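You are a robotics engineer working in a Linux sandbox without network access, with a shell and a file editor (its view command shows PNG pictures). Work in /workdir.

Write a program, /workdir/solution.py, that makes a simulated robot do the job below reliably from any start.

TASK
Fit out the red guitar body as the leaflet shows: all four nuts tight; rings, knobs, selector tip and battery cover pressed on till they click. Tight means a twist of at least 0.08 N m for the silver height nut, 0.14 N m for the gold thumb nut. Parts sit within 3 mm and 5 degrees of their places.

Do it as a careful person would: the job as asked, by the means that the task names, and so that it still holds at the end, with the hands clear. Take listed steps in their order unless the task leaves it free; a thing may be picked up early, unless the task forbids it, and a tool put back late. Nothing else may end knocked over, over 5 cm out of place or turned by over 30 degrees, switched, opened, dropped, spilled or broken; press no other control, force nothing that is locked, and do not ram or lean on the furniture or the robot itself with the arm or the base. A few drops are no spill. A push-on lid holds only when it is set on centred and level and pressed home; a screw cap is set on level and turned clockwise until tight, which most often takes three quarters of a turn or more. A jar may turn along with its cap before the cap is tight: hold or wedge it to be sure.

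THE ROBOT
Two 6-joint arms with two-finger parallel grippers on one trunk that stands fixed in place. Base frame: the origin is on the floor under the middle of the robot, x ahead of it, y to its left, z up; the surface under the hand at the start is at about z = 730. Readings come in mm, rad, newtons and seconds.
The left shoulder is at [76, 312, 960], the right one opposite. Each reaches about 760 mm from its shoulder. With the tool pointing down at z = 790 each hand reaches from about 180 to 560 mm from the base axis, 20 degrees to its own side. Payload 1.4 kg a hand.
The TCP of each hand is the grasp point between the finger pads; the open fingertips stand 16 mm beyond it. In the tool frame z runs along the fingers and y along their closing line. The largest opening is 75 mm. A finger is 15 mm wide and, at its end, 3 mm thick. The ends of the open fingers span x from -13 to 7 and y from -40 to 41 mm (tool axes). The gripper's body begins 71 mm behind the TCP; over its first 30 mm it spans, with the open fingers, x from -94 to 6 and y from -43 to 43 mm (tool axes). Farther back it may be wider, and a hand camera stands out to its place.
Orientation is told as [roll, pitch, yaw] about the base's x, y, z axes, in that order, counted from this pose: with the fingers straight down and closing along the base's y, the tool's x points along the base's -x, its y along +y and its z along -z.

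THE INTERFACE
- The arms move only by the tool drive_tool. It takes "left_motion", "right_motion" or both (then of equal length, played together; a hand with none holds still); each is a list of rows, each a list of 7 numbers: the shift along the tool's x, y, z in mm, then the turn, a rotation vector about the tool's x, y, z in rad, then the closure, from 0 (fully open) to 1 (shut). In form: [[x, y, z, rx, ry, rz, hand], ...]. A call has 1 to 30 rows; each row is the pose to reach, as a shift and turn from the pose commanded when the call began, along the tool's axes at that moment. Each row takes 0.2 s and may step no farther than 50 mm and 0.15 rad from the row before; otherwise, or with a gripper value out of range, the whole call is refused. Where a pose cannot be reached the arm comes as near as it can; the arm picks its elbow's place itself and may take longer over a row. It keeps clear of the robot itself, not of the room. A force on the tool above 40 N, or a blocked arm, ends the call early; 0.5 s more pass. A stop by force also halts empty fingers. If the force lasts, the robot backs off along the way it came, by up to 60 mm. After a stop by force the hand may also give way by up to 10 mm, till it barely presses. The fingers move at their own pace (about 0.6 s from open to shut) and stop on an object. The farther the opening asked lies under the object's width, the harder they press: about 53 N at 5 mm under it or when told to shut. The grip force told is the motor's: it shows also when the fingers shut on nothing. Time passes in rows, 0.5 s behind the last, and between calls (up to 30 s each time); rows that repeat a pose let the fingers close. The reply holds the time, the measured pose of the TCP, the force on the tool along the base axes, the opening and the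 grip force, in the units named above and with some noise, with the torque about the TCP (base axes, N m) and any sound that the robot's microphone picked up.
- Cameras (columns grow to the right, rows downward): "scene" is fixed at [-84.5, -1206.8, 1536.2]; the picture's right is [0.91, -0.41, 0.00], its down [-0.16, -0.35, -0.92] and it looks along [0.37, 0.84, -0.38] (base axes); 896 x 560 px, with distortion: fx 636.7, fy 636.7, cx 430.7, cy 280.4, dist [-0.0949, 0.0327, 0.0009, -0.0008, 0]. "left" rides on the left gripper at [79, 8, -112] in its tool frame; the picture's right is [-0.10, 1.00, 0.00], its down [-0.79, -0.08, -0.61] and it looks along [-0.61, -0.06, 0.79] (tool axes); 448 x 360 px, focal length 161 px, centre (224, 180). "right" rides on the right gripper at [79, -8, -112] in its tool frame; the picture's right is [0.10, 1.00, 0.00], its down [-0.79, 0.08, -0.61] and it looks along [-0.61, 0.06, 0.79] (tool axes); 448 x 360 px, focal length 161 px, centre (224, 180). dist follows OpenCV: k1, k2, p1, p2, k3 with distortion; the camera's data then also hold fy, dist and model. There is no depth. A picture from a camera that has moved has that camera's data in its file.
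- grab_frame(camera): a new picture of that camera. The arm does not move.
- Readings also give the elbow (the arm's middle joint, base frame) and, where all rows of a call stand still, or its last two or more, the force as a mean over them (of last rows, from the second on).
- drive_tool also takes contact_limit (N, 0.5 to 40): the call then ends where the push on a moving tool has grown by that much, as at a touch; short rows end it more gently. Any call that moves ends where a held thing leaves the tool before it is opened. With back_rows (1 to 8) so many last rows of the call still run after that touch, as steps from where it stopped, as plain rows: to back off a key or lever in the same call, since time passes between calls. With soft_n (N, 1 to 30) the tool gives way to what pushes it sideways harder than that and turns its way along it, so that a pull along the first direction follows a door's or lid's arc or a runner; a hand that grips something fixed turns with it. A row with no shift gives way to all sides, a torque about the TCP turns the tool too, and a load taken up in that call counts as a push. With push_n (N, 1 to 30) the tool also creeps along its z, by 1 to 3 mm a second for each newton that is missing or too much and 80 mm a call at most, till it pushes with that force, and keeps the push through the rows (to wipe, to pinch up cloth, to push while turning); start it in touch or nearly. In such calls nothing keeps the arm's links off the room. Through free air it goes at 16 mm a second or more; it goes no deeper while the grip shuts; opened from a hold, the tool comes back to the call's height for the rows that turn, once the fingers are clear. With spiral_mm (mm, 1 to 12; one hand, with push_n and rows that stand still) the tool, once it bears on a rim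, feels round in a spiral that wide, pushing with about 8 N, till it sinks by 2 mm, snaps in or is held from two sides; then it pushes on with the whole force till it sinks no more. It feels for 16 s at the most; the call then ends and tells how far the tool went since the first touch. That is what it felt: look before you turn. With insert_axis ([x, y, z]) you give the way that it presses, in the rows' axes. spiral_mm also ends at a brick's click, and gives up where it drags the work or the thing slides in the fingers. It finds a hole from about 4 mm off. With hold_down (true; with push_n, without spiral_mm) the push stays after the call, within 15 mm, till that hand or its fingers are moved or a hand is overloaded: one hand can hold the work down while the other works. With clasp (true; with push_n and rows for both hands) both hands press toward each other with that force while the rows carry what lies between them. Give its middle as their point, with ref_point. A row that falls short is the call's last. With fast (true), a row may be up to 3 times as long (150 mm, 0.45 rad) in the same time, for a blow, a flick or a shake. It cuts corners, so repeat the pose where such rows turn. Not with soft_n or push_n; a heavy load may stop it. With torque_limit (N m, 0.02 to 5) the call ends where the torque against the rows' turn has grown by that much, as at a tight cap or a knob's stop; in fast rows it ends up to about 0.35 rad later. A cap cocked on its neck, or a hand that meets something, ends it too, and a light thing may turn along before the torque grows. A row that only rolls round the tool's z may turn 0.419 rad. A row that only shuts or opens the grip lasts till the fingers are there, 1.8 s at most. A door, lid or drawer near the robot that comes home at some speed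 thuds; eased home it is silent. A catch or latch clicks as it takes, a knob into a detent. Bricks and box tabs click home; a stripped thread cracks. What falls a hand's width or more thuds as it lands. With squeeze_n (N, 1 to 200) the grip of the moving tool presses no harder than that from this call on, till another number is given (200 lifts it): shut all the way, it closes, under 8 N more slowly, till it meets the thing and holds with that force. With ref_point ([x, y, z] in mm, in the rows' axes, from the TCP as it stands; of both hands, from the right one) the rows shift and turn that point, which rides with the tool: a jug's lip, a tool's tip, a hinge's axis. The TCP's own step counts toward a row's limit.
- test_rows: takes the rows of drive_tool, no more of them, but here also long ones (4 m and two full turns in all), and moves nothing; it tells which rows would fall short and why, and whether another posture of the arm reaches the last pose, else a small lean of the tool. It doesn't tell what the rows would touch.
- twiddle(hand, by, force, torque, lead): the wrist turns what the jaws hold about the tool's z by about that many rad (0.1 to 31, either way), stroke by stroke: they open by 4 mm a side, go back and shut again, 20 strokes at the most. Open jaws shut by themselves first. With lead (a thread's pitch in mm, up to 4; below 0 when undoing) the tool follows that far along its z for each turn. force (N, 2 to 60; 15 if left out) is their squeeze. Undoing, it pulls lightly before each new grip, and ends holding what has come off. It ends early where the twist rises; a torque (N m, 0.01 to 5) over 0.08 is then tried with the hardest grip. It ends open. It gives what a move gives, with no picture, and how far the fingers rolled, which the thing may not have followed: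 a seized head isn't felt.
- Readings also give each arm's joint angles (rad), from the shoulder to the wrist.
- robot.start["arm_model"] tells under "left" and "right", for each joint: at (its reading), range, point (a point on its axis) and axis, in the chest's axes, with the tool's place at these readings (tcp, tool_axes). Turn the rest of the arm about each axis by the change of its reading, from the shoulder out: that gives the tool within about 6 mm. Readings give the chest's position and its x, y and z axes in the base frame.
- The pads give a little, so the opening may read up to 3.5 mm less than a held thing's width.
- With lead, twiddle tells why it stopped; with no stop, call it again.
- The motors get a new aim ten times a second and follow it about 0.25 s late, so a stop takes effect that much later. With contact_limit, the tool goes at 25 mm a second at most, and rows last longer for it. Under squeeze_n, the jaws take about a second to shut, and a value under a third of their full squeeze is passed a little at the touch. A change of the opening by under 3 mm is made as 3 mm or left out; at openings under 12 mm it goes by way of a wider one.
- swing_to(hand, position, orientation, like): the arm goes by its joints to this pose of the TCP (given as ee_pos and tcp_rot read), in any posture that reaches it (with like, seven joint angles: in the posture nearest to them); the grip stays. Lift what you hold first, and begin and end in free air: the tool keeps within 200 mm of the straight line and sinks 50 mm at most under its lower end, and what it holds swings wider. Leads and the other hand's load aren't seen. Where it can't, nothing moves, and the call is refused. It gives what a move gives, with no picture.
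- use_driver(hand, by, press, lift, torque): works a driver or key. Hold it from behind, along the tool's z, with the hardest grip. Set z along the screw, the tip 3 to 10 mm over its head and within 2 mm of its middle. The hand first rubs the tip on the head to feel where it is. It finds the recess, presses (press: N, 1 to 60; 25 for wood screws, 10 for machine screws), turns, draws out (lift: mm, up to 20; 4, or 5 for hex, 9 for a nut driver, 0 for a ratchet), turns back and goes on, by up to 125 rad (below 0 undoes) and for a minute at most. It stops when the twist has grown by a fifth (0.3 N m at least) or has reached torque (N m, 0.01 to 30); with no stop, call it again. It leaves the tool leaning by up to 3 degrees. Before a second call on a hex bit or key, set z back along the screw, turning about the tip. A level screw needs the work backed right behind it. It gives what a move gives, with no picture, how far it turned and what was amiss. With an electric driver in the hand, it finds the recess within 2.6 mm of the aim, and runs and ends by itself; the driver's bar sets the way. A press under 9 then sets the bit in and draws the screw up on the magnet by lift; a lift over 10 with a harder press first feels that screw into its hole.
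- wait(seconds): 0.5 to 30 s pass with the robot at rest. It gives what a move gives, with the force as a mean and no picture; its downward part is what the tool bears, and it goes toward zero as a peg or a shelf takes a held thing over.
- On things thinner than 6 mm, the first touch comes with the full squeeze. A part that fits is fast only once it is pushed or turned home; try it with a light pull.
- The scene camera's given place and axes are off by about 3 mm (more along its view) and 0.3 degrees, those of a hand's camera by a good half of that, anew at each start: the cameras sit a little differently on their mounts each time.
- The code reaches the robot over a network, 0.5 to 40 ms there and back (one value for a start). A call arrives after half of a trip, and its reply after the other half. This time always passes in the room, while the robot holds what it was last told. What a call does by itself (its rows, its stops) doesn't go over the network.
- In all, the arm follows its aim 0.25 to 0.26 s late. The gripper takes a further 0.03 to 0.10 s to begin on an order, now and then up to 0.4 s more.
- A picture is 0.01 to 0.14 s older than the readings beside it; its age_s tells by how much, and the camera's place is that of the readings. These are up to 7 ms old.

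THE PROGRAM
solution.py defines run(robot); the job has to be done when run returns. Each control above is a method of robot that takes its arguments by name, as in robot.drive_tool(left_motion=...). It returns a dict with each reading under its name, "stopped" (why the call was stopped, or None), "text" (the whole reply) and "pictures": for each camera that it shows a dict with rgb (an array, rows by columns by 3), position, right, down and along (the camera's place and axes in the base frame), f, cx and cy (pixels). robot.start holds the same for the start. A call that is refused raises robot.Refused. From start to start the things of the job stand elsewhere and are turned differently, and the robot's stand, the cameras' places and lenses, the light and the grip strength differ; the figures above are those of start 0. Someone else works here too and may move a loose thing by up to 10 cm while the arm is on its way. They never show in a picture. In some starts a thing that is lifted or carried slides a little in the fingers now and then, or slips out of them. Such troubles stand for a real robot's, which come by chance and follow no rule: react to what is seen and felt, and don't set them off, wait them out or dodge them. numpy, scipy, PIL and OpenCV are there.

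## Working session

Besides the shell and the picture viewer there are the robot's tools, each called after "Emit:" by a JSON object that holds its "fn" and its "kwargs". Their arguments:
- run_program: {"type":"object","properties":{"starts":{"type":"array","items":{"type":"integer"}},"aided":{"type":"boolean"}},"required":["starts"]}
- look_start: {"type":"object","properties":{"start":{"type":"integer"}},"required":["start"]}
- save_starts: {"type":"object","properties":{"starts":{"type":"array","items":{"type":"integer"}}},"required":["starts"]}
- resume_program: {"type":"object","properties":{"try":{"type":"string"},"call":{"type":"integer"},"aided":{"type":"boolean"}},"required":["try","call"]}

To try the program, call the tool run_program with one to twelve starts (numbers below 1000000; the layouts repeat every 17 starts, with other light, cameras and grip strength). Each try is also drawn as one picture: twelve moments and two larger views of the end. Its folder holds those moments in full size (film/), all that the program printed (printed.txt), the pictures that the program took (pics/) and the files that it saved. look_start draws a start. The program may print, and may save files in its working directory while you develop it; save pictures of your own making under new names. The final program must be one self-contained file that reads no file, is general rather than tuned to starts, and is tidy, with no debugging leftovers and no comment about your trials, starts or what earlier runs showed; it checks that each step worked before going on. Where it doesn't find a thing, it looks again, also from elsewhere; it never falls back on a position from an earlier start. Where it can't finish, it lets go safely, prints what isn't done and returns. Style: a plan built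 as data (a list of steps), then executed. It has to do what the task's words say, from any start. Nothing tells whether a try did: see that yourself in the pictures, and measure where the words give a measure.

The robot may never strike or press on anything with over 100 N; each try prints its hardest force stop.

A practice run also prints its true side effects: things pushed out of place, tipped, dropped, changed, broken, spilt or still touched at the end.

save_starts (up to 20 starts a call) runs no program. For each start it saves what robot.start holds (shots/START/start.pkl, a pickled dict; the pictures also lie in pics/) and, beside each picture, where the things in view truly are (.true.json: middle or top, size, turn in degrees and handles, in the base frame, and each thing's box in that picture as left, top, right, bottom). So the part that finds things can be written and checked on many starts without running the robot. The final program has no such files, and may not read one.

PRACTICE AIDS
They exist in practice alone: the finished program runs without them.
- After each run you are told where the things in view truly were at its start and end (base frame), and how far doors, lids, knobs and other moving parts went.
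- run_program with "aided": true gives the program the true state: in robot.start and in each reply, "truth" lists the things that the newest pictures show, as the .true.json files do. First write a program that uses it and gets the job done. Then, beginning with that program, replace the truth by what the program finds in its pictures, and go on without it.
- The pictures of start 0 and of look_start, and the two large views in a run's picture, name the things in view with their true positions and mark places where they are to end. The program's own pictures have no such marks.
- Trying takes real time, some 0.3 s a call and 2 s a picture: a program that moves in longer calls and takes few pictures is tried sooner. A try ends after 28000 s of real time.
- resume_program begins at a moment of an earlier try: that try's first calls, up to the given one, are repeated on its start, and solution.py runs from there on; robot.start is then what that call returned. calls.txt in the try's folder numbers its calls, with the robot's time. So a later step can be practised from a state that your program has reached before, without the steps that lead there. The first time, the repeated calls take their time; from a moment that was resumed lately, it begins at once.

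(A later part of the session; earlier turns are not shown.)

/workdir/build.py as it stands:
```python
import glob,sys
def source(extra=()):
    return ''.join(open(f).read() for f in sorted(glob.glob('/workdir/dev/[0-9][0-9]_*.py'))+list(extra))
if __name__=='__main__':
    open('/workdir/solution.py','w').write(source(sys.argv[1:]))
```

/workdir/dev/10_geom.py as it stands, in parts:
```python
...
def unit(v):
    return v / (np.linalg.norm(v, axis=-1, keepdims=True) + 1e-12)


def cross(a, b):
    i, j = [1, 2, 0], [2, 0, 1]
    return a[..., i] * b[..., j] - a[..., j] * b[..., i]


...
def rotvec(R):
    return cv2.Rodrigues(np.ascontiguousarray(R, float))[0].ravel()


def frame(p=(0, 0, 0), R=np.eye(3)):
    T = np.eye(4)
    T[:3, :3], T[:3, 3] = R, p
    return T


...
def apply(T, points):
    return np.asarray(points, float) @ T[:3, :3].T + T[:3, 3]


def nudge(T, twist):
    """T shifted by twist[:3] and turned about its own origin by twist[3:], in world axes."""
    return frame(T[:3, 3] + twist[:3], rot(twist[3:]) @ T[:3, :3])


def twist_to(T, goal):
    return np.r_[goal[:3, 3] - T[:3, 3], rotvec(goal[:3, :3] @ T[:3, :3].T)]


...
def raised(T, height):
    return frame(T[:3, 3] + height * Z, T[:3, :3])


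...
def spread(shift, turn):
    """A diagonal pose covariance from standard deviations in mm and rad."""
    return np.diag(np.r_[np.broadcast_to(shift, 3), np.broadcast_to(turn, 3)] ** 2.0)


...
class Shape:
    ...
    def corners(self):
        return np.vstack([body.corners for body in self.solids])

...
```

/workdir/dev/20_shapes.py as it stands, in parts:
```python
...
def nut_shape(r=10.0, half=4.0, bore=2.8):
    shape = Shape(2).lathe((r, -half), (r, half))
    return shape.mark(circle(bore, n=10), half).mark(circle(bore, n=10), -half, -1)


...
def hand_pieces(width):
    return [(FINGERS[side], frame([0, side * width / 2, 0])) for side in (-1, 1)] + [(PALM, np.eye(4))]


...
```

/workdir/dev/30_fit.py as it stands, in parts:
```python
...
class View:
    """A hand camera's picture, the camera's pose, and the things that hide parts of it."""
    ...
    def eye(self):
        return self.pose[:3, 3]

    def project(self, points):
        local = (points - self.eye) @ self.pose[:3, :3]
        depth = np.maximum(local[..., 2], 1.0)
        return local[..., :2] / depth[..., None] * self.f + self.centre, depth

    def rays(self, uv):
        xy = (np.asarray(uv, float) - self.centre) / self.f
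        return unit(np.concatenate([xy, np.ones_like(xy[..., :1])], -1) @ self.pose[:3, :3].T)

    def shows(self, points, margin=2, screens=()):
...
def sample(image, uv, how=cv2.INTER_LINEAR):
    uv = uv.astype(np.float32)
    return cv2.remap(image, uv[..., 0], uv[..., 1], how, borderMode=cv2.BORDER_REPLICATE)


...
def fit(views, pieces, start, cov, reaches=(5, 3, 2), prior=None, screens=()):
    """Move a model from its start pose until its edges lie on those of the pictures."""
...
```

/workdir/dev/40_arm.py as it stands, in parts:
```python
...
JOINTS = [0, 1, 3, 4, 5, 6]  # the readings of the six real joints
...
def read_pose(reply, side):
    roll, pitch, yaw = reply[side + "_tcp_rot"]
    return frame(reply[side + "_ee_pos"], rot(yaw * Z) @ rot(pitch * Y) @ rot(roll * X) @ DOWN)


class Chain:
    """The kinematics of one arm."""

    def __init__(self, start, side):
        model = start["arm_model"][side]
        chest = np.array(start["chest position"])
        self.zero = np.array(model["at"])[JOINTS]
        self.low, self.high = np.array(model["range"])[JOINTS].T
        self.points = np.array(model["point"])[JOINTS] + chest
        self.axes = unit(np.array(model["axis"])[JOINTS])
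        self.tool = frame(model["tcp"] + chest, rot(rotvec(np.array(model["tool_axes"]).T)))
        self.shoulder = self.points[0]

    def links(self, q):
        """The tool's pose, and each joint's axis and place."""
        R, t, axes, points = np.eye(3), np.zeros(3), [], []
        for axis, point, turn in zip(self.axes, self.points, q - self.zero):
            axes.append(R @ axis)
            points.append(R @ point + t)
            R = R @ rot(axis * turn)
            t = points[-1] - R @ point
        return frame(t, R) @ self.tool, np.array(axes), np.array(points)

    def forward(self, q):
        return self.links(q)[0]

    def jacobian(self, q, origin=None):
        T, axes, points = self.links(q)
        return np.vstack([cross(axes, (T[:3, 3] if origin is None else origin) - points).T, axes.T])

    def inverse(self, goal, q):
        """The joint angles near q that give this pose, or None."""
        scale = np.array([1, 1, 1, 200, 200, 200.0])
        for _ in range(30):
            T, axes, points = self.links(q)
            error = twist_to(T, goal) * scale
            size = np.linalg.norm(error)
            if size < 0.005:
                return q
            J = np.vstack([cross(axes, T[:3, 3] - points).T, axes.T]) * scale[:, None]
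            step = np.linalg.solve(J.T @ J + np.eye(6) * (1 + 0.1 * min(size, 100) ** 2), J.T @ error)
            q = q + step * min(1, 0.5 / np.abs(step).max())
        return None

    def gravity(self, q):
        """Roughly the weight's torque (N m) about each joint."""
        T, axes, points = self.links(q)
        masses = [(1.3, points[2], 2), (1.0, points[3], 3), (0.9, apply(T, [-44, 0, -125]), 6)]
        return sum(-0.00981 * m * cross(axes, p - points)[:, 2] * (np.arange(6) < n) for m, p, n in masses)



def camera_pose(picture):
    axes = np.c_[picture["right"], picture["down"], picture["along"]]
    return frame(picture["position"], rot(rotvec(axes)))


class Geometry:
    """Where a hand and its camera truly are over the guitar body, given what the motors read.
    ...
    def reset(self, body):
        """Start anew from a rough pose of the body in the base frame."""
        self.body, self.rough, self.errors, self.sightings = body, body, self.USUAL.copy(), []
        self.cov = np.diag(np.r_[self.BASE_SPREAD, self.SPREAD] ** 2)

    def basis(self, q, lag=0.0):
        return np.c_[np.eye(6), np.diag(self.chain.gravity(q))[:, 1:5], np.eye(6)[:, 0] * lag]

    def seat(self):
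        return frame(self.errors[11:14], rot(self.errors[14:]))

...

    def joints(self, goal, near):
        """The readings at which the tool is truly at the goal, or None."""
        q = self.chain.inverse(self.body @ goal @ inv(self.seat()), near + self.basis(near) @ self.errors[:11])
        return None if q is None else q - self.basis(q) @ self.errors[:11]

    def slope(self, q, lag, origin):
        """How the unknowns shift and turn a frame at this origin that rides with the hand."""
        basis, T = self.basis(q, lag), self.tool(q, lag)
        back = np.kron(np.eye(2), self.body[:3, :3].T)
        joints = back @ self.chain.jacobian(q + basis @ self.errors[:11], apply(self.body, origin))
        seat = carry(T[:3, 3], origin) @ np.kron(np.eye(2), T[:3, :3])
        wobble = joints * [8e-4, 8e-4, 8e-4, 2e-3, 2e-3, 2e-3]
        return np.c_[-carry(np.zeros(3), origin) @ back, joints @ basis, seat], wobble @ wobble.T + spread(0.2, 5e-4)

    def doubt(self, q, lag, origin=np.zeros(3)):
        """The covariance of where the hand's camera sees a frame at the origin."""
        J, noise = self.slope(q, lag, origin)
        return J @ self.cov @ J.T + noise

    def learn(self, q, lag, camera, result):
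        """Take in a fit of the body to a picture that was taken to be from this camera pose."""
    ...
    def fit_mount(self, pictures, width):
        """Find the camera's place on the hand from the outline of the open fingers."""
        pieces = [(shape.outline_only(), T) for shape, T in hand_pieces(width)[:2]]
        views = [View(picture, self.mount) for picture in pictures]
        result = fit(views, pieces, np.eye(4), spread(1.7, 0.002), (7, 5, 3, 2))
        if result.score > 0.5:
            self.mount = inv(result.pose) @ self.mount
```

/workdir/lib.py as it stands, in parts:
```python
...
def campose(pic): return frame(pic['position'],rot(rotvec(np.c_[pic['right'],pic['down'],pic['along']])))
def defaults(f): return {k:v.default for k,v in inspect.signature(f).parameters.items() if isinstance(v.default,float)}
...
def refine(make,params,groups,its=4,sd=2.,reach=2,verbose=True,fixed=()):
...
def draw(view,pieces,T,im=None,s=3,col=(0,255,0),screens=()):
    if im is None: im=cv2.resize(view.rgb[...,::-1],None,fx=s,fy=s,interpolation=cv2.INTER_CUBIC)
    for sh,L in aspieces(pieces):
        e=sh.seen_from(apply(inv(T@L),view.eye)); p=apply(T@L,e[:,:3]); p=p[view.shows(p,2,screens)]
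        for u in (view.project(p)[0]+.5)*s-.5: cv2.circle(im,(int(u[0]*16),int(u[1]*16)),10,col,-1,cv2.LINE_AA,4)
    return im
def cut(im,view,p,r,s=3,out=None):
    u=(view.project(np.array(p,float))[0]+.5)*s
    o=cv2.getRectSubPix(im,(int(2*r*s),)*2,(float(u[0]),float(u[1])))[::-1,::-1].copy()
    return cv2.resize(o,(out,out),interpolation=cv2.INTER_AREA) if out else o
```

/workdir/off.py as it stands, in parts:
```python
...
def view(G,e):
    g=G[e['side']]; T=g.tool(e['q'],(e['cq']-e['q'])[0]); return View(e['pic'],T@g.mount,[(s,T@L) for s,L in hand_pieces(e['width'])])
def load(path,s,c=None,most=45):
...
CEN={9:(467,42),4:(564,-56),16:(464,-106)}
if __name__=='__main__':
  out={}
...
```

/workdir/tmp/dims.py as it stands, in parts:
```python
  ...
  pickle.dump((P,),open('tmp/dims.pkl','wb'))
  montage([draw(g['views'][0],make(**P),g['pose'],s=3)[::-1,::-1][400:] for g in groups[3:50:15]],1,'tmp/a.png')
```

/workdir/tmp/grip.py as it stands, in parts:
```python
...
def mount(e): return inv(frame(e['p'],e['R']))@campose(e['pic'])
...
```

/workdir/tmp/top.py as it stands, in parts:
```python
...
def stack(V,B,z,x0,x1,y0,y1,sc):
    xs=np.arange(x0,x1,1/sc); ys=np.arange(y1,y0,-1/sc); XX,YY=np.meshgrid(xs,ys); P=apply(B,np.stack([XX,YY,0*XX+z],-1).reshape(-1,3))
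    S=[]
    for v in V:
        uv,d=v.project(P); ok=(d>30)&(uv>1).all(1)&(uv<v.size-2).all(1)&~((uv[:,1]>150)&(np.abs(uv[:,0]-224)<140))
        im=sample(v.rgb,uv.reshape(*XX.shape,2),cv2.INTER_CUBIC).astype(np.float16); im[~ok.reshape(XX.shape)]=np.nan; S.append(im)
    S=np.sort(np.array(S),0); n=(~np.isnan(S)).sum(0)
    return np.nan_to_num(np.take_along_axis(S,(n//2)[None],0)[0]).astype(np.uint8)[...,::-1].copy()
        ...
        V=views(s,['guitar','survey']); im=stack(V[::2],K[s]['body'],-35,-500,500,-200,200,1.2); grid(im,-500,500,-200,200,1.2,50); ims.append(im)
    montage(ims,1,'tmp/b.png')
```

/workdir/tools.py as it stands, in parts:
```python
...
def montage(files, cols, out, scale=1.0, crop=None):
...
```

```bash
cd /workdir && cat > tmp/pgroups.py <<'E'
from off import *
SH={'black guitar pickup':pickup_shape,'silver guitar pickup':pickup_shape,'silver guitar bridge':bridge_shape,'gold tailpiece':tailpiece_shape,'silver control plate':plate_shape,'pickup selector':selector_shape,'blue preamp battery':battery_shape,'cream pickup ring':ring_shape,'silver height nut':nut_shape,'gold thumb nut':lambda r=10.5,half=6.,bore=2.8:nut_shape(r,half,bore),'black control knob':knob_shape,'orange selector tip':tip_shape,'black battery cover':cover_shape}
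def guess_centre(D,s):
    st=pickle.load(open('shots/%d/start.pkl'%s,'rb')); out=[]
    for e in D['log']:
        if e['name']=='survey':
            im=e['pic']['rgb'].astype(int); m=((im[...,0]>1.9*im[...,1])&(im[...,0]>1.9*im[...,2])&(im[...,0]>80)).astype(np.uint8); m=cv2.erode(m,np.ones((5,5),np.uint8))
            v=View(e['pic'],campose(e['pic'])); y,x=np.nonzero(m); r=v.rays(np.c_[x,y]); r=r[r[:,2]<-.3]; p=v.eye+r*((778-v.eye[2])/r[:,2:]); out.append(p)
    p=np.vstack(out); return (np.percentile(p,1,0)+np.percentile(p,99,0))[:2]/2
if __name__=='__main__':
  out=[]
  for run,s in (('007',9),('007',4),('007',16),('008',7),('008',8)):
    path='runs/%s_start%d'%(run,s)
    c=CEN.get(s)
    if c is None: c=guess_centre(pickle.load(open(path+'/log.pkl','rb')),s)
    D,log,G=load(path,s,c); c2=np.mean([g.body[:2,3] for g in G.values()],0); print(s,c,c2,[len(g.sightings) for g in G.values()])
    B=inv(frame([*CEN.get(s,c2),778],rot(-np.pi/2*Z)))
    for e in log:
        if e['name'].startswith('part ') and e['name'][5:] in SH:
            v=view(G,e); ts=[t for t in (e['truth'] or [])+D['truth'] if t['name']==e['name'][5:]]
            if not ts: continue
            t=min(ts,key=lambda t:np.linalg.norm(np.array(t['centre'])-e['p']))
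            del v.pixels
            out.append(dict(name=t['name'],s=s,view=(e['pic'],v.pose,e['width'],v.pose@inv(G[e['side']].mount)),truth=t,pose=B@frame(t['centre'],rot(np.radians(t['yaw'])*Z))))
  pickle.dump(out,open('tmp/pgroups.pkl','wb'))
E
python3 tmp/pgroups.py
cat > tmp/pdims.py <<'E'
sys_=__import__('sys'); sys_.path.insert(0,'tmp')
from pgroups import *
A=pickle.load(open('tmp/pgroups.pkl','rb'))
def groups(name,f):
    G=[]
    for a in A:
        if a['name']!=name: continue
        t=a['truth']; T=a['pose']
        if t['tilt']>1 and 'tip' not in name: continue
        pic,pose,w,tool=a['view']; v=View(pic,pose,[(s,tool@L) for s,L in hand_pieces(w)])
        if not v.shows(T[None,:3,3],15)[0]: continue
        sh=f(); cov=spread([3,3,1],[.005,.005,.03])
        Ts=[T] if 'tip' not in name else [T@frame(R=rot(k*np.pi/2*Z)@rot(np.pi/2*Y)) for k in range(4)]
        r=max((fit([v],sh,nudge(T,np.array([dx,dy,0,0,0,0.])),cov,(5,3,2)) for T in Ts for dx in (-6,0,6) for dy in (-6,0,6)),key=lambda r:r.score)
        G.append(dict(views=[v],pose=r.pose,prior=r.pose,cov=cov,score=r.score))
    return G
if __name__=='__main__':
  rows=[]
  for name in SH:
    if len(sys.argv)>1 and not any(k in name for k in sys.argv[1:]): continue
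    f=SH[name]; G=groups(name,f); P=defaults(f); print(name,len(G),end=' ')
    P=refine(f,P,G,5,sd=2.,fixed=['half'])
    G.sort(key=lambda g:-1/np.linalg.norm(g['views'][0].eye-g['pose'][:3,3]))
    for g in [G[i] for i in np.linspace(0,len(G)*.7,4).astype(int)]:
        v=g['views'][0]; r=max(np.abs(v.project(apply(g['pose'],f(**P).corners()))[0]-v.project(g['pose'][:3,3])[0]).max()+5,15)
        rows.append(cut(draw(v,[],g['pose'],s=5),v,g['pose'][:3,3],r,5,200)); rows.append(cut(draw(v,f(**P),g['pose'],s=5),v,g['pose'][:3,3],r,5,200))
  montage(rows[:56],8,'tmp/a.png'); 
  if len(rows)>56: montage(rows[56:],8,'tmp/b.png')
E
time python3 tmp/pdims.py
```

```text
9 (467, 42) [468.87  43.69] [44, 45]
4 (564, -56) [563.24 -54.84] [45, 45]
16 (464, -106) [ 464.7  -111.36] [45, 45]
7 [549.24   5.5 ] [558.45  -2.67] [12, 7]
8 [552.32  57.59] [555.21  39.98] [10, 8]
black guitar pickup 16 score 0.795 dx=9.3, dy=10.5, r=2.6, bevel=1.1, corner=0.3 | last step 0.16
silver guitar pickup 16 score 0.675 dx=9.2, dy=10.4, r=2.4, bevel=1.8, corner=1.6 | last step 0.14
silver guitar bridge 12 score 0.674 top=4.9, y=37.2, r=3.3 | last step 0.01
gold tailpiece 12 score 0.776 y=41.2, r=3.8 | last step 0.00
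silver control plate 12 score 0.642 low=-2.0, high=1.3, corner=9.0, x=27.6, pot=9.8, shaft=2.7, neck=13.6 | last step 0.14
pickup selector 12 score 0.646 body=8.2, low=-4.7, high=-4.4, collar=7.5, top=5.1, lever=1.8 | last step 0.21
blue preamp battery 12 score 0.798 a=-22.8, b=21.9, w=25.3 | last step 0.10
cream pickup ring 21 score 0.768 a=39.6, b=72.1, length=51.7, width=92.2 | last step 0.01
silver height nut 28 score 0.647 r=9.7, bore=2.7 | last step 0.00
gold thumb nut 23 score 0.667 r=10.4, bore=3.3 | last step 0.00
black control knob 27 score 0.768 r=10.8, r2=10.2, shoulder=5.5, top=8.4, cap=8.4 | last step 0.05
orange selector tip 16 score 0.768 r=6.0, r2=5.9, z=5.4, bore=2.1 | last step 0.01
black battery cover 4 score 0.609 low=-2.8, high=-0.9, corner=2.7, length=33.1, width=11.2 | last step 0.20
real	0m22.117s
user	0m21.946s
sys	0m0.214s
```

View /workdir/tmp/a.png

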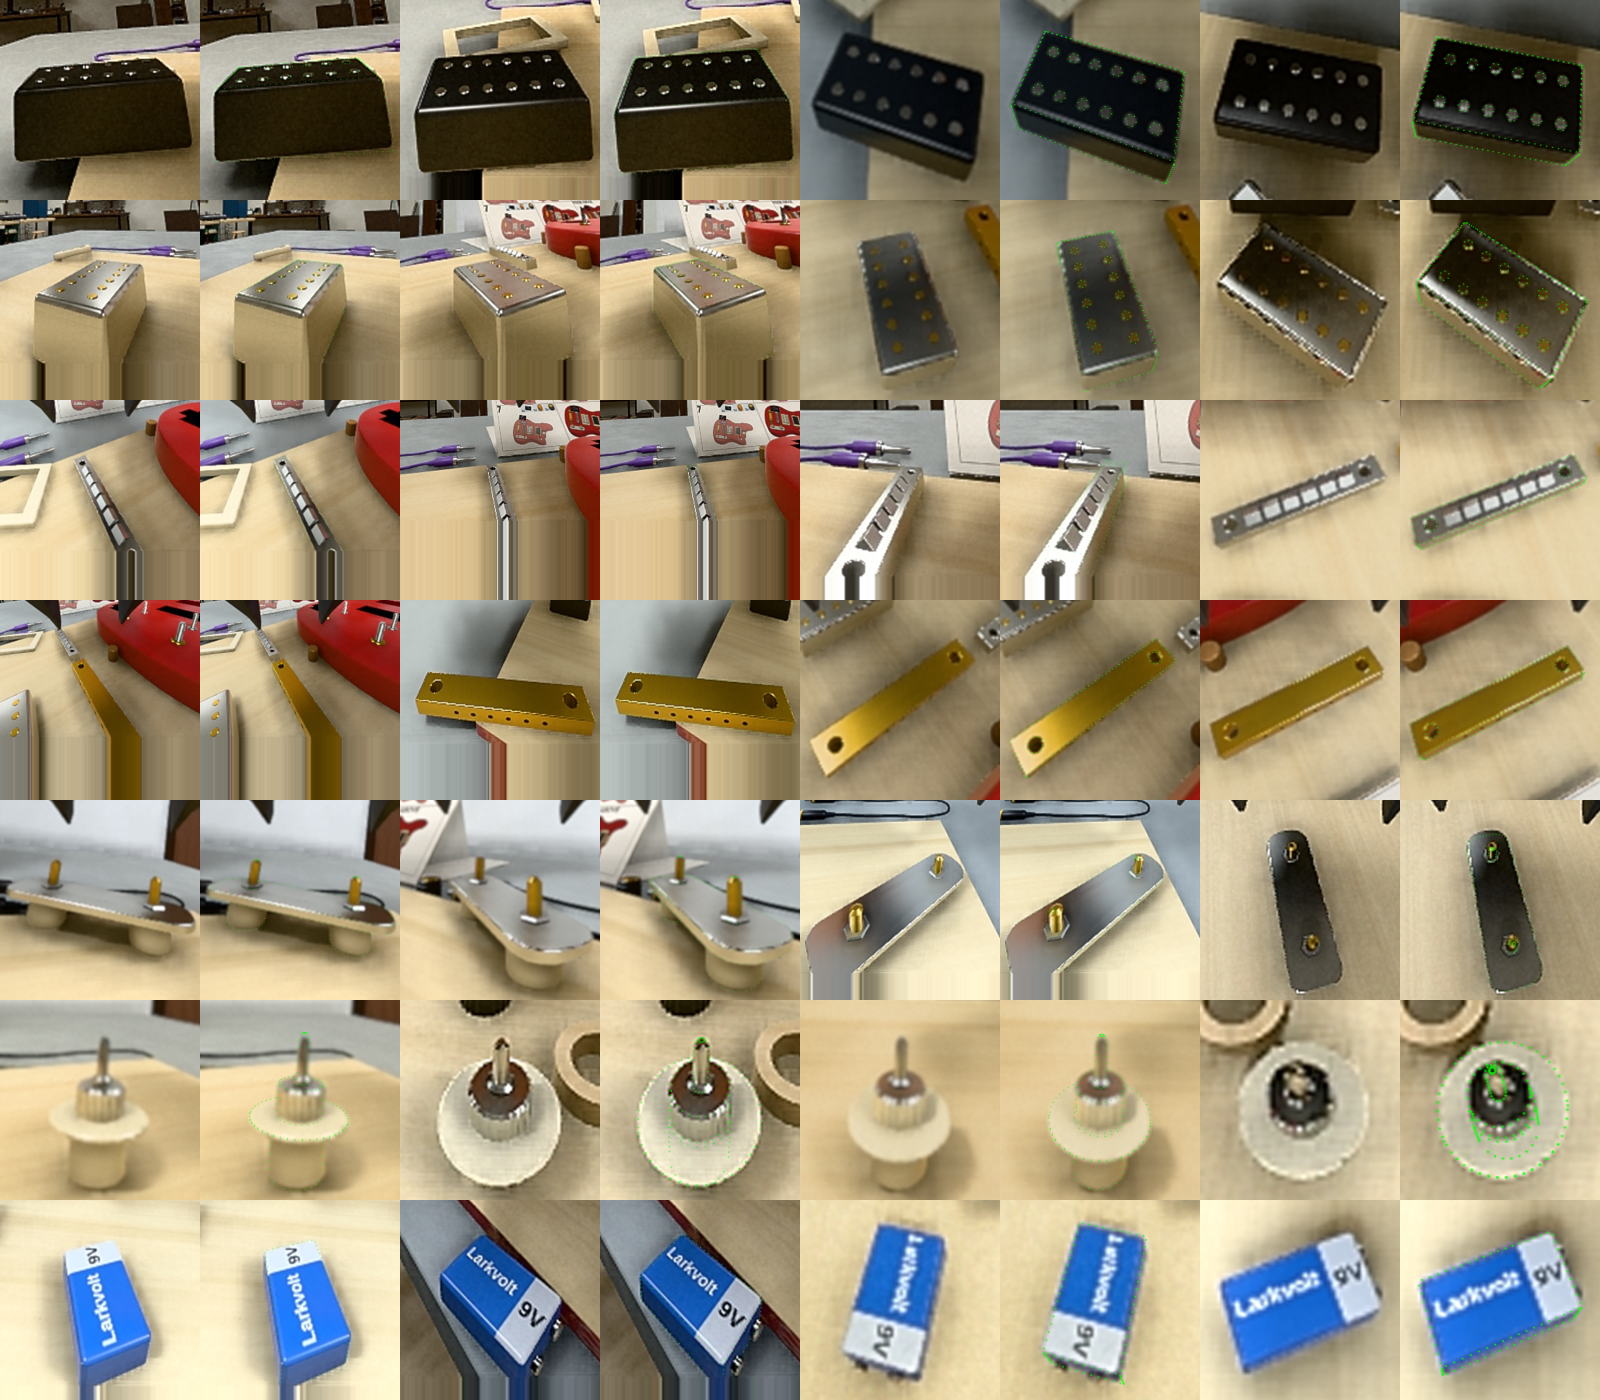

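View /workdir/tmp/b.png

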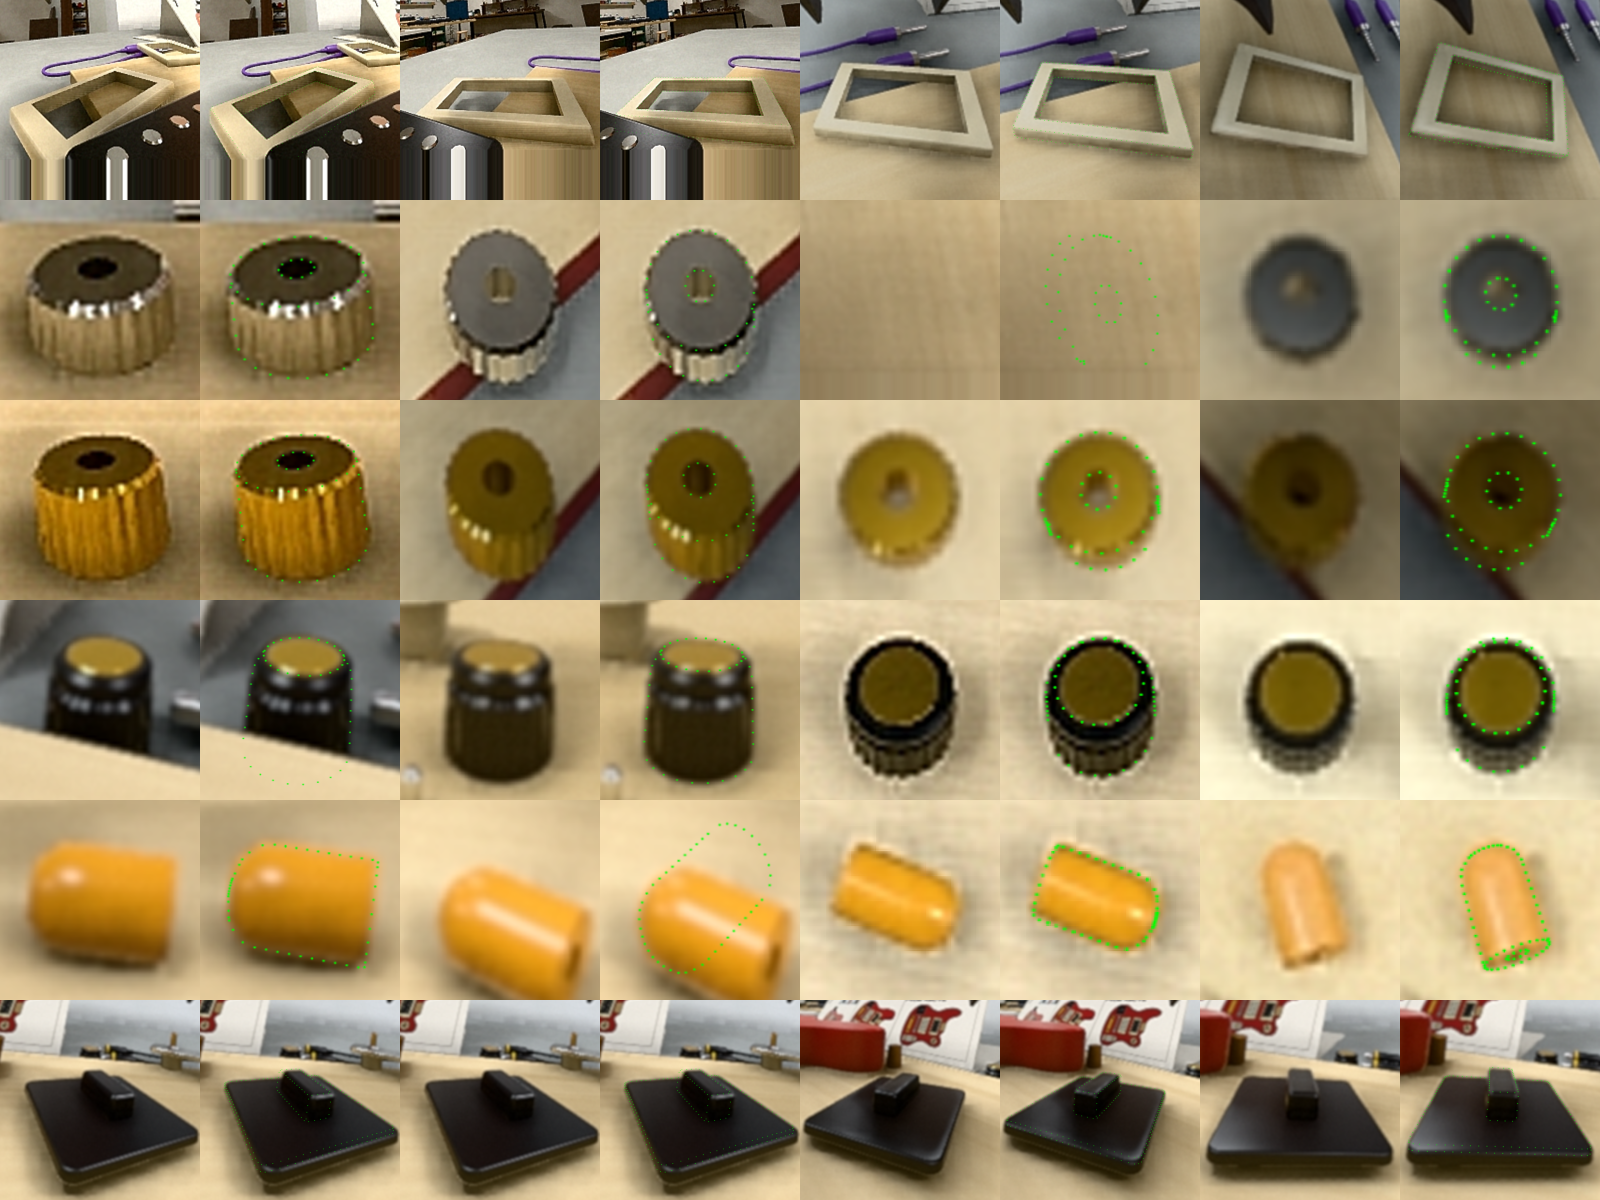

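```bash
cd /workdir && python3 - <<'E'
from lib import *
np.set_printoptions(precision=4)
st=pickle.load(open('shots/0/start.pkl','rb'))
for side in ('left','right'):
    C=Chain(st,side); print(side,C.low,C.high)
    for q in (np.zeros(6),):
        T,a,p=C.links(q); print(np.c_[a,p]); print(T)
    print(C.zero, C.axes, C.points)
st=pickle.load(open('shots/5/start.pkl','rb')); C=Chain(st,'left'); T,a,p=C.links(np.zeros(6)); print(np.c_[a,p],st['chest position'],st['chest axes'])
E
```

```text
left [-2.5831 -1.5359  0.0349 -1.5359  0.0349 -2.0595] [3.0194 2.0595 3.0543 1.5359 3.1067 2.0595]
[[   0.        0.       -1.       60.      300.1     919.    ]
 [  -0.        1.        0.       80.0062  300.1251  959.9   ]
 [  -0.        1.        0.       79.9963  300.0408 1223.9252]
 [  -0.        1.       -0.       20.0342  300.0847 1469.0023]
 [  -1.       -0.        0.0001  -19.3889  300.0846 1542.9921]
 [  -0.        1.       -0.       20.1112  264.7696 1542.977 ]]
[[   1.        0.0001    0.       64.1483]
 [   0.       -0.       -1.      133.7418]
 [  -0.0001    1.       -0.     1543.0212]
 [   0.        0.        0.        1.    ]]
[-0.6672  0.0838  1.7956  1.2599  1.5818 -0.6569] [[ 0.      0.     -1.    ]
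 [-0.6188  0.7855  0.    ]
 [-0.6188  0.7855  0.    ]
 [-0.6188  0.7855  0.    ]
 [ 0.7855  0.6188  0.0022]
 [ 0.0051 -0.01    0.9999]] [[  60.   300.1  919. ]
 [  75.7  312.5  959.9]
 [  93.1  326.1 1223. ]
 [ 290.8  481.9 1205.7]
 [ 321.9  506.4 1131.8]
 [ 290.7  482.3 1096.4]]
right [-2.5831 -1.5359  0.0349 -1.5359  0.0349 -2.0595] [3.0194 2.0595 3.0543 1.5359 3.1067 2.0595]
[[   0.        0.        1.       60.     -299.9     919.    ]
 [   0.0001    1.        0.       80.0002 -299.8403  959.9   ]
 [   0.0001    1.       -0.       79.9692 -299.9025 1223.9421]
 [   0.0001    1.       -0.       20.0254 -299.8246 1468.9929]
 [   1.       -0.0002   -0.      -19.4616 -299.8787 1542.936 ]
 [   0.0002    1.        0.       20.039  -264.5206 1542.9847]]
[[   1.       -0.        0.0002   63.9855]
 [  -0.0002    0.        1.     -133.5183]
 [  -0.       -1.        0.     1542.9239]
 [   0.        0.        0.        1.    ]]
[-0.4979  0.1117  1.7637  1.2779  1.5778 -0.4863] [[ 0.      0.      1.    ]
 [ 0.4777  0.8785  0.    ]
 [ 0.4777  0.8785  0.    ]
 [ 0.4777  0.8785  0.    ]
 [-0.8785  0.4776  0.0117]
 [-0.0136 -0.0006 -0.9999]] [[  60.  -299.9  919. ]
 [  77.6 -309.4  959.9]
 [ 103.4 -323.5 1222.3]
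 [ 324.6 -443.7 1206. ]
 [ 358.5 -462.2 1131.6]
 [ 323.3 -443.4 1096.7]]
[[   0.        0.       -1.       60.1     300.1     919.    ]
 [  -0.        1.        0.       80.134   300.1132  959.9   ]
 [  -0.        1.       -0.       80.1567  300.0953 1223.8579]
 [  -0.        1.       -0.       20.0983  300.0498 1468.8009]
 [  -1.       -0.        0.0001  -19.4295  300.087  1542.8696]
 [  -0.        1.        0.       20.0639  264.8443 1542.9261]] [0.1, 0.1, 959.9] [[1.0, -0.0004, 0.0], [0.0004, 1.0, 0.0], [0.0, 0.0, 1.0]]
```

```bash
cd /workdir && ls runs/007_start9/pics | head -8; ls runs/007_start9/pics | wc -l; du -sh runs/007_start9/pics runs; df -h /workdir /tmp | cat; head -5 runs/007_start9/calls.txt | cut -c1-300; python3 - <<'E'
import pickle
st=pickle.load(open('/workdir/shots/0/start.pkl','rb')); print({k:type(v).__name__ for k,v in st.items()}); print({k:v for k,v in st['pictures']['left'].items() if k!='rgb'})
E
```

```text
000_left.json
000_left.png
000_right.json
000_right.png
000_scene.json
000_scene.png
003_scene.json
003_scene.png
322
42M	runs/007_start9/pics
436M	runs
Filesystem      Size  Used Avail Use% Mounted on
/dev/vda        252G  2.0G   80G   3% /
/dev/vda        252G  2.0G   80G   3% /
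1 2.4 s drive_tool
2 4.3 s drive_tool
3 4.3 s grab_frame
4 6.0 s drive_tool
5 6.0 s grab_frame
{'stopped': 'NoneType', 'text': 'str', 't': 'float', 'left_ee_pos': 'list', 'left_tcp_rot': 'list', 'left_ft_force': 'list', 'left_wrist_torque': 'list', 'left_width': 'float', 'left_finger_force': 'float', 'left_joint angles': 'list', 'left_elbow': 'list', 'right_ee_pos': 'list', 'right_tcp_rot': 'list', 'right_ft_force': 'list', 'right_wrist_torque': 'list', 'right_width': 'float', 'right_finger_force': 'float', 'right_joint angles': 'list', 'right_elbow': 'list', 'chest position': 'list', 'chest axes': 'list', 'pictures': 'dict', 'arm_model': 'dict'}
{'position': array([ 167. ,  489.2, 1078.5]), 'right': array([0.0881, 0.9961, 0.0085]), 'down': array([ 0.7916, -0.0752,  0.6064]), 'along': array([ 0.6046, -0.0467, -0.7952]), 'f': 161.4, 'cx': 224.0, 'cy': 180.0, 'age_s': 0.051}
```

```bash
cd /workdir && python3 - <<'E'
s=open('/workdir/dev/40_arm.py').read()
a=s.index('class Chain'); b=s.index('def camera_pose')
s=s[:a]+'''class Chain:
    """The kinematics of one arm: a turning shoulder, three joints in one plane, and a wrist."""

    def __init__(self, start, side):
        model = start["arm_model"][side]
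        self.low, self.high = np.array(model["range"])[JOINTS].T
        self.points = np.array(model["point"])[JOINTS] + start["chest position"]
        self.axes = unit(np.array(model["axis"])[JOINTS])
        self.tool = frame(np.add(model["tcp"], start["chest position"]), np.array(model["tool_axes"]).T)
        self.tool, axes, self.points = self.links(-np.array(model["at"])[JOINTS])
        self.axes, self.tool[:3, :3] = axes.round(), self.tool[:3, :3].round()
        self.mirror, self.shoulder = -self.axes[0, 2], self.points[0]
        self.points[:, 1] = self.shoulder[1]
        self.points[4] = self.points[5] = self.points[3] + Z * (self.points[4, 2] - self.points[3, 2])
        self.wrist = apply(inv(self.tool), self.points[4]) * [1, 0, 1]
        self.tool[:3, 3] = self.points[4] - self.tool[:3, :3] @ self.wrist

    def links(self, q):
        """The tool's pose, and each joint's axis and place."""
        R, t, axes, points = np.eye(3), np.zeros(3), [], []
        for axis, point, turn in zip(self.axes, self.points, q):
            axes.append(R @ axis)
            points.append(R @ point + t)
            R = R @ rot(axis * turn)
            t = points[-1] - R @ point
        return frame(t, R) @ self.tool, np.array(axes), np.array(points)

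    def forward(self, q):
        return self.links(q)[0]

    def jacobian(self, q, origin=None):
        T, axes, points = self.links(q)
        return np.vstack([cross(axes, (T[:3, 3] if origin is None else origin) - points).T, axes.T])

    def inverse(self, T):
        """The joint angles for one pose or many; NaN where it is too far or too near."""
        offset, upper, fore, hand = np.diff(self.points[:5], axis=0)
        wrist = T[..., :3, :3] @ self.wrist + T[..., :3, 3] - self.shoulder
        azimuth = np.arctan2(wrist[..., 1], wrist[..., 0])
        c, s = np.cos(azimuth)[..., None], np.sin(azimuth)[..., None]
        out, side, up = c * T[..., 0, :3] + s * T[..., 1, :3], c * T[..., 1, :3] - s * T[..., 0, :3], T[..., 2, :3]
        pitch = np.arctan2(out[..., 2], up[..., 2]) % (2 * np.pi)
        swing = np.arccos(np.clip(-self.mirror * side[..., 2], -1, 1))
        u = np.cos(pitch)[..., None] * out - np.sin(pitch)[..., None] * up
        roll = self.mirror * np.arctan2(u[..., 1], u[..., 0])
        r = np.hypot(wrist[..., 0], wrist[..., 1]) - offset[0] - hand[2] * np.sin(pitch)
        z = wrist[..., 2] - offset[2] - hand[2] * np.cos(pitch)
        a, b = np.linalg.norm(upper), np.linalg.norm(fore)
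        cosine = (r * r + z * z - a * a - b * b) / (2 * a * b)
        bend = np.arccos(np.where(np.abs(cosine) <= 1, cosine, np.nan))
        lift = np.arctan2(r, z) - np.arctan2(b * np.sin(bend), a + b * np.cos(bend))
        elbow = bend - np.arctan2(fore[0], fore[2])
        return np.stack([-self.mirror * azimuth, lift, elbow, pitch - lift - elbow, swing, roll], -1)

    def room(self, q):
        """How far (rad) these angles stay from the joints' limits and from a straight elbow."""
        low = np.maximum(self.low, [-1.3, -9, 0.55, -9, 0.5, -9])
        high = np.minimum(self.high, [1.3, 9, 9, 9, 2.6, 9])
        return np.nan_to_num(np.minimum(q - low, high - q), nan=-1).min(-1)

    def gravity(self, q):
        """Roughly the weight's torque (N m) about each joint."""
        T, axes, points = self.links(q)
        masses = [(1.3, points[2], 2), (1.0, points[3], 3), (0.9, apply(T, [-44, 0, -125]), 6)]
        return sum(-0.00981 * m * cross(axes, p - points)[:, 2] * (np.arange(6) < n) for m, p, n in masses)


'''+s[b:]
a=s.index('    def joints(self, goal, near)'); b=s.index('    def slope')
s=s[:a]+'''    def rough_joints(self, goals):
        """About the readings for each of these tool poses."""
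        return self.chain.inverse(self.body @ goals) - self.errors[:6]

    def joints(self, goal):
        """The readings at which the tool is truly at the goal."""
        q = self.chain.inverse(self.body @ goal @ inv(self.seat()))
        return q - self.basis(q - self.errors[:6]) @ self.errors[:11] if np.isfinite(q).all() else q

'''+s[b:]
open('/workdir/dev/40_arm.py','w').write(s)
E
python3 - <<'E'
from lib import *
np.set_printoptions(precision=4)
for s,run in ((9,'007_start9'),(4,'007_start4')):
  st=pickle.load(open('shots/%d/start.pkl'%s,'rb')); D=pickle.load(open('runs/%s/log.pkl'%run,'rb'))
  for side in ('left','right'):
    C=Chain(st,side); E=[e for e in D['log'] if e['side']==side]
    T=np.array([frame(e['p'],e['R']) for e in E]); q=C.inverse(T); d=q-np.array([e['q'] for e in E]); print(d.mean(0),d.std(0),np.abs(C.forward(q[5])-T[5]).max(),C.room(q).min(),C.wrist)
E
```

```text
[-0.      0.0001 -0.0006  0.0006  0.0001  0.0001] [0.0001 0.0002 0.0003 0.0001 0.     0.0001] 0.05065508145315789 0.06281893785427584 [ -43.9999    0.     -166.2486]
[-0.0001 -0.0002 -0.0002  0.0003  0.      0.    ] [0.0001 0.0002 0.0003 0.0001 0.     0.0001] 0.03333880978129855 -0.09500850104232483 [ -44.0794    0.     -166.3622]
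[-0.0001  0.0002 -0.     -0.0001 -0.     -0.0002] [0.0001 0.0002 0.0003 0.0002 0.     0.0001] 0.058207996333521805 0.018533866405864963 [ -43.9446    0.     -166.2749]
[ 0.0003  0.0005 -0.0006  0.0003  0.0001  0.0003] [0.0001 0.0002 0.0004 0.0002 0.0001 0.0001] 0.06592152091991466 -0.08834821310640728 [ -43.9963   -0.     -166.3391]
```

```bash
cd /workdir && cat > dev/45_hand.py <<'E'


# ---------------------------------------------------------------- driving a hand

FULL_OPENING = 75.0
SAFE_Z = 62.0  # over the body's top face, nothing of the job stands this high
SHAKE = FRICTION * [1, 1, -1, 1, 1, 1]
HAND_CORNERS = np.array([[x, y, z] for x, z in ((7, 16), (-6, 16), (-94, -71), (100, -100)) for y in (-40, 40)], float)


class Trouble(Exception):
    """A step did not go as it should."""


class Hand:
    """One arm with its gripper and camera. Poses are the true ones, in the guitar body's frame."""

    def __init__(self, robot, side):
        self.robot, self.side = robot, side
        self.geometry = Geometry(robot.start, side)
        self.chain, self.given_mount = self.geometry.chain, self.geometry.mount
        self.opening, self.load = FULL_OPENING, None
        self.take(robot.start)
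        self.home = self.aim = self.q

    def take(self, reply):
        self.reply = reply
        self.q = self.chain.inverse(read_pose(reply, self.side))
        self.width = reply[self.side + "_width"]

    @property
    def lag(self):
        return float(np.clip(self.aim[0] - self.q[0], -0.008, 0.008))

    @property
    def pose(self):
        return self.geometry.tool(self.q, self.lag)

    def joints(self, goal):
        q = self.geometry.joints(goal)
        if self.chain.room(q) < -0.03:
            raise Trouble("out of reach")
        return q

    def play(self, path, **options):
        """Run through these joint angles, one a row. False if the robot stopped on the way."""
        closure = 1 - self.opening / FULL_OPENING
        for i in range(0, len(path), 24):
            back = inv(self.chain.forward(self.aim))
            steps = [back @ self.chain.forward(q) for q in path[i:i + 24]]
            rows = [[*T[:3, 3].tolist(), *rotvec(T[:3, :3]).tolist(), closure] for T in steps]
            self.take(self.robot.drive_tool(**{self.side + "_motion": rows}, **options))
            self.aim = path[i + len(rows) - 1]
            if self.reply["stopped"]:
                self.relax()
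                return False
        return True

    def relax(self):
        """Command the pose that the hand is in, so that it presses on nothing."""
        self.aim, side = self.q, self.side
        self.take(self.robot.swing_to(hand=side, position=self.reply[side + "_ee_pos"],
                                      orientation=self.reply[side + "_tcp_rot"], like=self.reply[side + "_joint angles"]))

    def grip(self, opening, **options):
        self.opening = float(np.clip(opening, 0, FULL_OPENING))
        return self.play([self.aim], **options)

    def paced(self, path, step=40.0, turn=0.11):
        """Rows along a path of joint angles from the present aim, with a gentle start and end."""
        path = np.array([self.aim, *path])
        poses = [self.chain.forward(q) for q in path]
        moves = np.array([twist_to(a, b) for a, b in zip(poses, poses[1:])])
        cost = np.maximum(np.linalg.norm(moves[:, :3], axis=1) / step, np.linalg.norm(moves[:, 3:], axis=1) / turn)
        done = np.r_[0, np.cumsum(cost + 1e-6)]
        n = int(np.ceil(done[-1])) + 1
        share = np.cumsum(np.minimum(np.minimum(np.arange(n) + 0.5, n - 0.5 - np.arange(n)), 1))
        return list(np.array([np.interp(share / share[-1] * done[-1], done, column) for column in path.T]).T)

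    def line(self, start, goal, n=6):
        twist = twist_to(start, goal)
        return [self.joints(nudge(start, twist * t)) for t in np.linspace(0, 1, n + 1)[1:]]

    def lowest(self, T):
        points = HAND_CORNERS if self.load is None else np.vstack([HAND_CORNERS, apply(self.load[1], self.load[0].corners)])
        return apply(T, points)[:, 2].min()

    def travel(self, goal, rest=2):
        """Go through free air, high over the work; the goal is a pose or joint angles."""
        end = goal if goal.ndim == 1 else self.joints(goal)
        poses = [self.geometry.tool(q) for q in np.linspace(self.aim, end, 13)]
        floor = SAFE_Z if np.linalg.norm(twist_to(poses[0], poses[-1]) * [1, 1, 0, 60, 60, 60]) > 30 else -np.inf
        path = [self.geometry.joints(raised(T, max(0, floor - self.lowest(T)))) for T in poses]
        path = [q for q in path if self.chain.room(q) > -0.05]
        if not self.play(self.paced(path + [end]) + [end] * rest):
            raise Trouble("the arm met something on its way")

    def settle(self, goal, size=1.4):
        """Shake the joints through their friction, so that the hand comes to rest on the goal."""
        q = self.joints(goal)
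        swings = np.repeat(np.linspace(size, 0.7, 8) * (-1) ** np.arange(8), 2)
        if not self.play(self.paced([q])[:-1] + [q + s * SHAKE for s in swings] + [q]):
            raise Trouble("the hand met something")

    def look(self):
        picture = self.robot.grab_frame(camera=self.side)["pictures"][self.side]
        self.q = self.chain.inverse(camera_pose(picture) @ inv(self.given_mount))
        T = self.pose
        view = View(picture, T @ self.geometry.mount, [(shape, T @ local) for shape, local in hand_pieces(self.width)])
        view.picture, view.tool, view.q, view.lag = picture, T, self.q, self.lag
        return view

    def gaze(self, target, distance, tilt, turn=0.0, lean=0.0):
        """The tool pose from which the camera sees the target clear of the fingers."""
        out = target - apply(inv(self.geometry.body), self.chain.shoulder)
        R = rot(np.arctan2(out[1], out[0]) * Z) @ rot(lean * X) @ rot(-tilt * Y) @ rot(turn * Z) @ DOWN
        return frame(target - R @ (self.geometry.mount[:3, 3] + distance * unit(np.array([-0.17, 0, 1]))), R)

    def reachable_gaze(self, target, distance, tilt=0.0, turn=0.0, lean=0.0):
        """The gaze nearest to the one asked that the arm can take, or None."""
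        for more in (0, 0.15, -0.15, 0.3, -0.3, 0.45, 0.6, 0.75):
            for farther in (0, 30, 60):
                T = self.gaze(target, distance + farther, tilt + more, turn, lean)
                if self.chain.room(self.geometry.rough_joints(T)) > 0.08 and self.lowest(T) > SAFE_Z:
                    return T
        return None
E
cat > dev/50_body.py <<'E'


# ---------------------------------------------------------------- finding the guitar body


def spot_body(view):
    """The pose of the red body's outline in a picture, in the frame of the camera's pose."""
    cell, half = 4.0, 52
    rgb = view.pixels
    red = np.where((rgb[..., 0] > 1.7 * rgb[..., 1:].max(2)) & (rgb[..., 0] > 45), 1, -1).astype(np.float32)
    xs, ys = np.meshgrid(np.arange(50, 1000, cell), np.arange(-550, 550, cell))
    ground = np.stack([xs, ys, np.full_like(xs, BODY_Z)], -1)
    plan = sample(red, view.project(ground)[0]) * view.shows(ground.reshape(-1, 3)).reshape(xs.shape)
    best = (0, None)
    for yaw in np.arange(72) * np.pi / 36:
        outline = (OUTLINE @ rot(yaw * Z)[:2, :2].T / cell + half).round().astype(np.int32)
        stencil = cv2.polylines(np.zeros((2 * half + 1,) * 2, np.float32), [outline], True, -1, 9)
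        match = cv2.matchTemplate(plan.astype(np.float32), cv2.fillPoly(stencil, [outline], 1), cv2.TM_CCORR)
        _, score, _, (i, j) = cv2.minMaxLoc(match)
        if score / np.abs(stencil).sum() > best[0]:
            best = (score / np.abs(stencil).sum(), frame(ground[j + half, i + half], rot(yaw * Z)))
    return best[1] if best[0] > 0.3 else None


def learn_from(hand, view, marks):
    """Fit the body's marks to a picture, let the arm learn from it, and put the view right."""
    geometry = hand.geometry
    cov = geometry.doubt(view.q, view.lag)
    starts = [np.eye(4)]
    if not geometry.sightings:
        starts = [frame([x, y, 0], rot(yaw * Z)) for x in (-12, 0, 12) for y in (-12, 0, 12) for yaw in (-0.07, 0, 0.07)]
    reaches = (8, 6, 4, 3, 2) if len(geometry.sightings) < 6 else (4, 3, 2)
    result = max((fit([view], marks, T, cov, reaches, np.eye(4)) for T in starts), key=lambda r: r.score * r.amount)
    if result.score < 0.55 or result.amount < (20 if geometry.sightings else 90):
        return False
    geometry.learn(view.q, view.lag, view.pose, result)
    view.move(geometry.tool(view.q, view.lag) @ inv(view.tool))
    view.move(inv(fit([view], marks, np.eye(4), geometry.doubt(view.q, view.lag), (3, 2)).pose))
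    return True


def find_body(hand, marks):
    """Look for the body from one place after another, until its pockets are made out."""
    geometry, views = hand.geometry, []
    for x, y, distance in ((510, 0, 330), (510, 0, 260), (500, 150, 330), (500, -150, 330), (400, 0, 380), (620, 0, 380)):
        geometry.reset(frame([0, 0, BODY_Z]))
        goal = hand.reachable_gaze(np.array([x, y, 0.0]), distance, 0.3)
        if goal is None:
            continue
        hand.travel(goal, 4)
        view = hand.look()
        view.move(geometry.body)
        body = spot_body(view)
        if body is not None:
            geometry.reset(body)
            hand.travel(hand.reachable_gaze(np.array([-20.0, 0, 0]), 240, 0.3), 4)
            if learn_from(hand, hand.look(), marks):
                return
    raise Trouble("the guitar body was not found")
E
python3 - <<'E'
s=open('/workdir/dev/30_fit.py').read()
s=s.replace('''    def project(self, points):''','''    def move(self, change):
        """Correct the camera's pose, and with it that of the hand."""
        self.pose, self.tool = change @ self.pose, change @ self.tool
        self.screens = [(shape, change @ T) for shape, T in self.screens]

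    def project(self, points):''')
open('/workdir/dev/30_fit.py','w').write(s)
E
mkdir -p exp && cat > exp/rec.py <<'E'


import pickle, time, traceback
LOG = []
np.set_printoptions(suppress=True, precision=1, linewidth=200)
class Rec:
    "records every call"
    def __init__(s, robot):
        s.r, s.start, s.Refused, s.n, s.truth, s.t = robot, robot.start, robot.Refused, 0, robot.start.get('truth'), 0
    def __getattr__(s, name):
        def call(**kw):
            rep = getattr(s.r, name)(**kw); s.n += 1; s.t = rep.get('t', s.t)
            if rep.get('truth'): s.truth = rep['truth']
            keep = dict(rep)
            if keep.get('pictures'): keep['pictures'] = {c: {**p, 'rgb': cv2.imencode('.png', np.ascontiguousarray(p['rgb']), [cv2.IMWRITE_PNG_COMPRESSION, 1])[1]} for c, p in keep['pictures'].items()}
            LOG.append(dict(n=s.n, call=name, args=kw, reply=keep))
            return rep
        return call
def note(**kw): LOG.append(dict(call='note', **kw))
def dump(robot, hands):
    pickle.dump(dict(log=LOG, start=robot.start, geo={h.side: {k: v for k, v in h.geometry.__dict__.items() if k != 'chain'} for h in hands}), open('log.pkl', 'wb'))
E
cat > exp/survey.py <<'E'
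MARKS = [(s, np.eye(4)) for s in (*POCKETS.values(), BOARD_EDGE)]
def snap(hand, tag):
    v = hand.look(); ok = learn_from(hand, v, MARKS)
    note(tag=tag, side=hand.side, q=v.q, lag=v.lag, width=hand.width, pose=v.pose, tool=v.tool, ok=ok)
    return v
def calibrate(hand):
    hand.relax()
    hand.geometry.fit_mount([hand.robot.start['pictures'][hand.side]], 75.)
    find_body(hand, MARKS)
    views = []
    for x, y, d, tilt, turn, lean in ((-30, 0, 230, .3, .9, 0), (-60, 0, 210, .1, 1.5, .3), (0, -30, 210, .6, .4, -.3), (-40, 0, 200, 0, -.5, .3), (-30, 0, 220, .4, -1.4, -.1), (-60, -20, 190, .7, -.3, .1)):
        T = hand.reachable_gaze(np.array([x, y, 0.]), d, tilt, turn, lean)
        if T is not None:
            hand.travel(T, 4); views.append(snap(hand, 'cal'))
    return views
def run(robot):
    robot = Rec(robot); hands = [Hand(robot, s) for s in ('left', 'right')]; rng = np.random.default_rng()
    try:
        for hand in hands:
            calibrate(hand); g = hand.geometry; m = -hand.chain.mirror
            print(hand.side, g.body[:3, 3], np.degrees(rotvec(g.body[:3, :3])), len(g.sightings))
            for x, y in ((0, -190), (220, -140), (400, -140), (420, 90), (240, 90)):
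                T = hand.reachable_gaze(np.array([m * x, y, -36.]), 250, .1)
                if T is not None:
                    hand.travel(T, 4); snap(hand, 'survey')
            back = inv(frame([*g.body[:2, 3], 778], g.body[:3, :3]))
            seen = {}
            for e in LOG:
                for t in (e.get('reply') or {}).get('truth') or []: seen[(t['name'], tuple(np.round(np.array(t['centre']) / 8)))] = t
            ts = [t for t in seen.values() if max(t['size']) < 110 and 'plug' not in t['name'] and t['centre'][1] * hand.chain.mirror > -60]
            ts.sort(key=lambda t: -abs(t['centre'][1]))
            for t in ts:
                p = apply(back, t['centre']); p[2] = t['centre'][2] - 778
                for k in range(2):
                    for tries in range(40):
                        turn = rng.uniform(-1.5, 1.5); tilt = rng.uniform(-.1, .1) if k == 0 and tries < 15 else rng.uniform(0, .7)
                        out = p - apply(inv(g.body), hand.chain.shoulder)
                        R = rot(np.arctan2(out[1], out[0]) * Z) @ rot(turn * Z) @ rot(-tilt * Y) @ DOWN
                        T = frame(p + [*rng.uniform(-15, 15, 2), rng.uniform(45, 70) if k == 0 else rng.uniform(70, 130)], R)
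                        if hand.chain.room(g.rough_joints(T)) > .08 and hand.lowest(T) > (-5 if p[0] ** 2 > 260 ** 2 else 25) and apply(T, HAND_CORNERS)[:, 1].max() < (400 if abs(p[0]) > 330 else 200): break
                    else:
                        T = hand.reachable_gaze(p, rng.uniform(170, 230), .3, rng.uniform(-.5, .5))
                    if T is not None:
                        hand.opening = 75. if k else float(rng.uniform(25, 75))
                        hand.travel(T, 4); snap(hand, 'part')
            hand.opening = 75.
            hand.travel(hand.home)
    except Exception:
        traceback.print_exc()
    dump(robot, hands)
E
python3 build.py exp/rec.py exp/survey.py && python3 -c "import solution"
```

```text
(no output)
```

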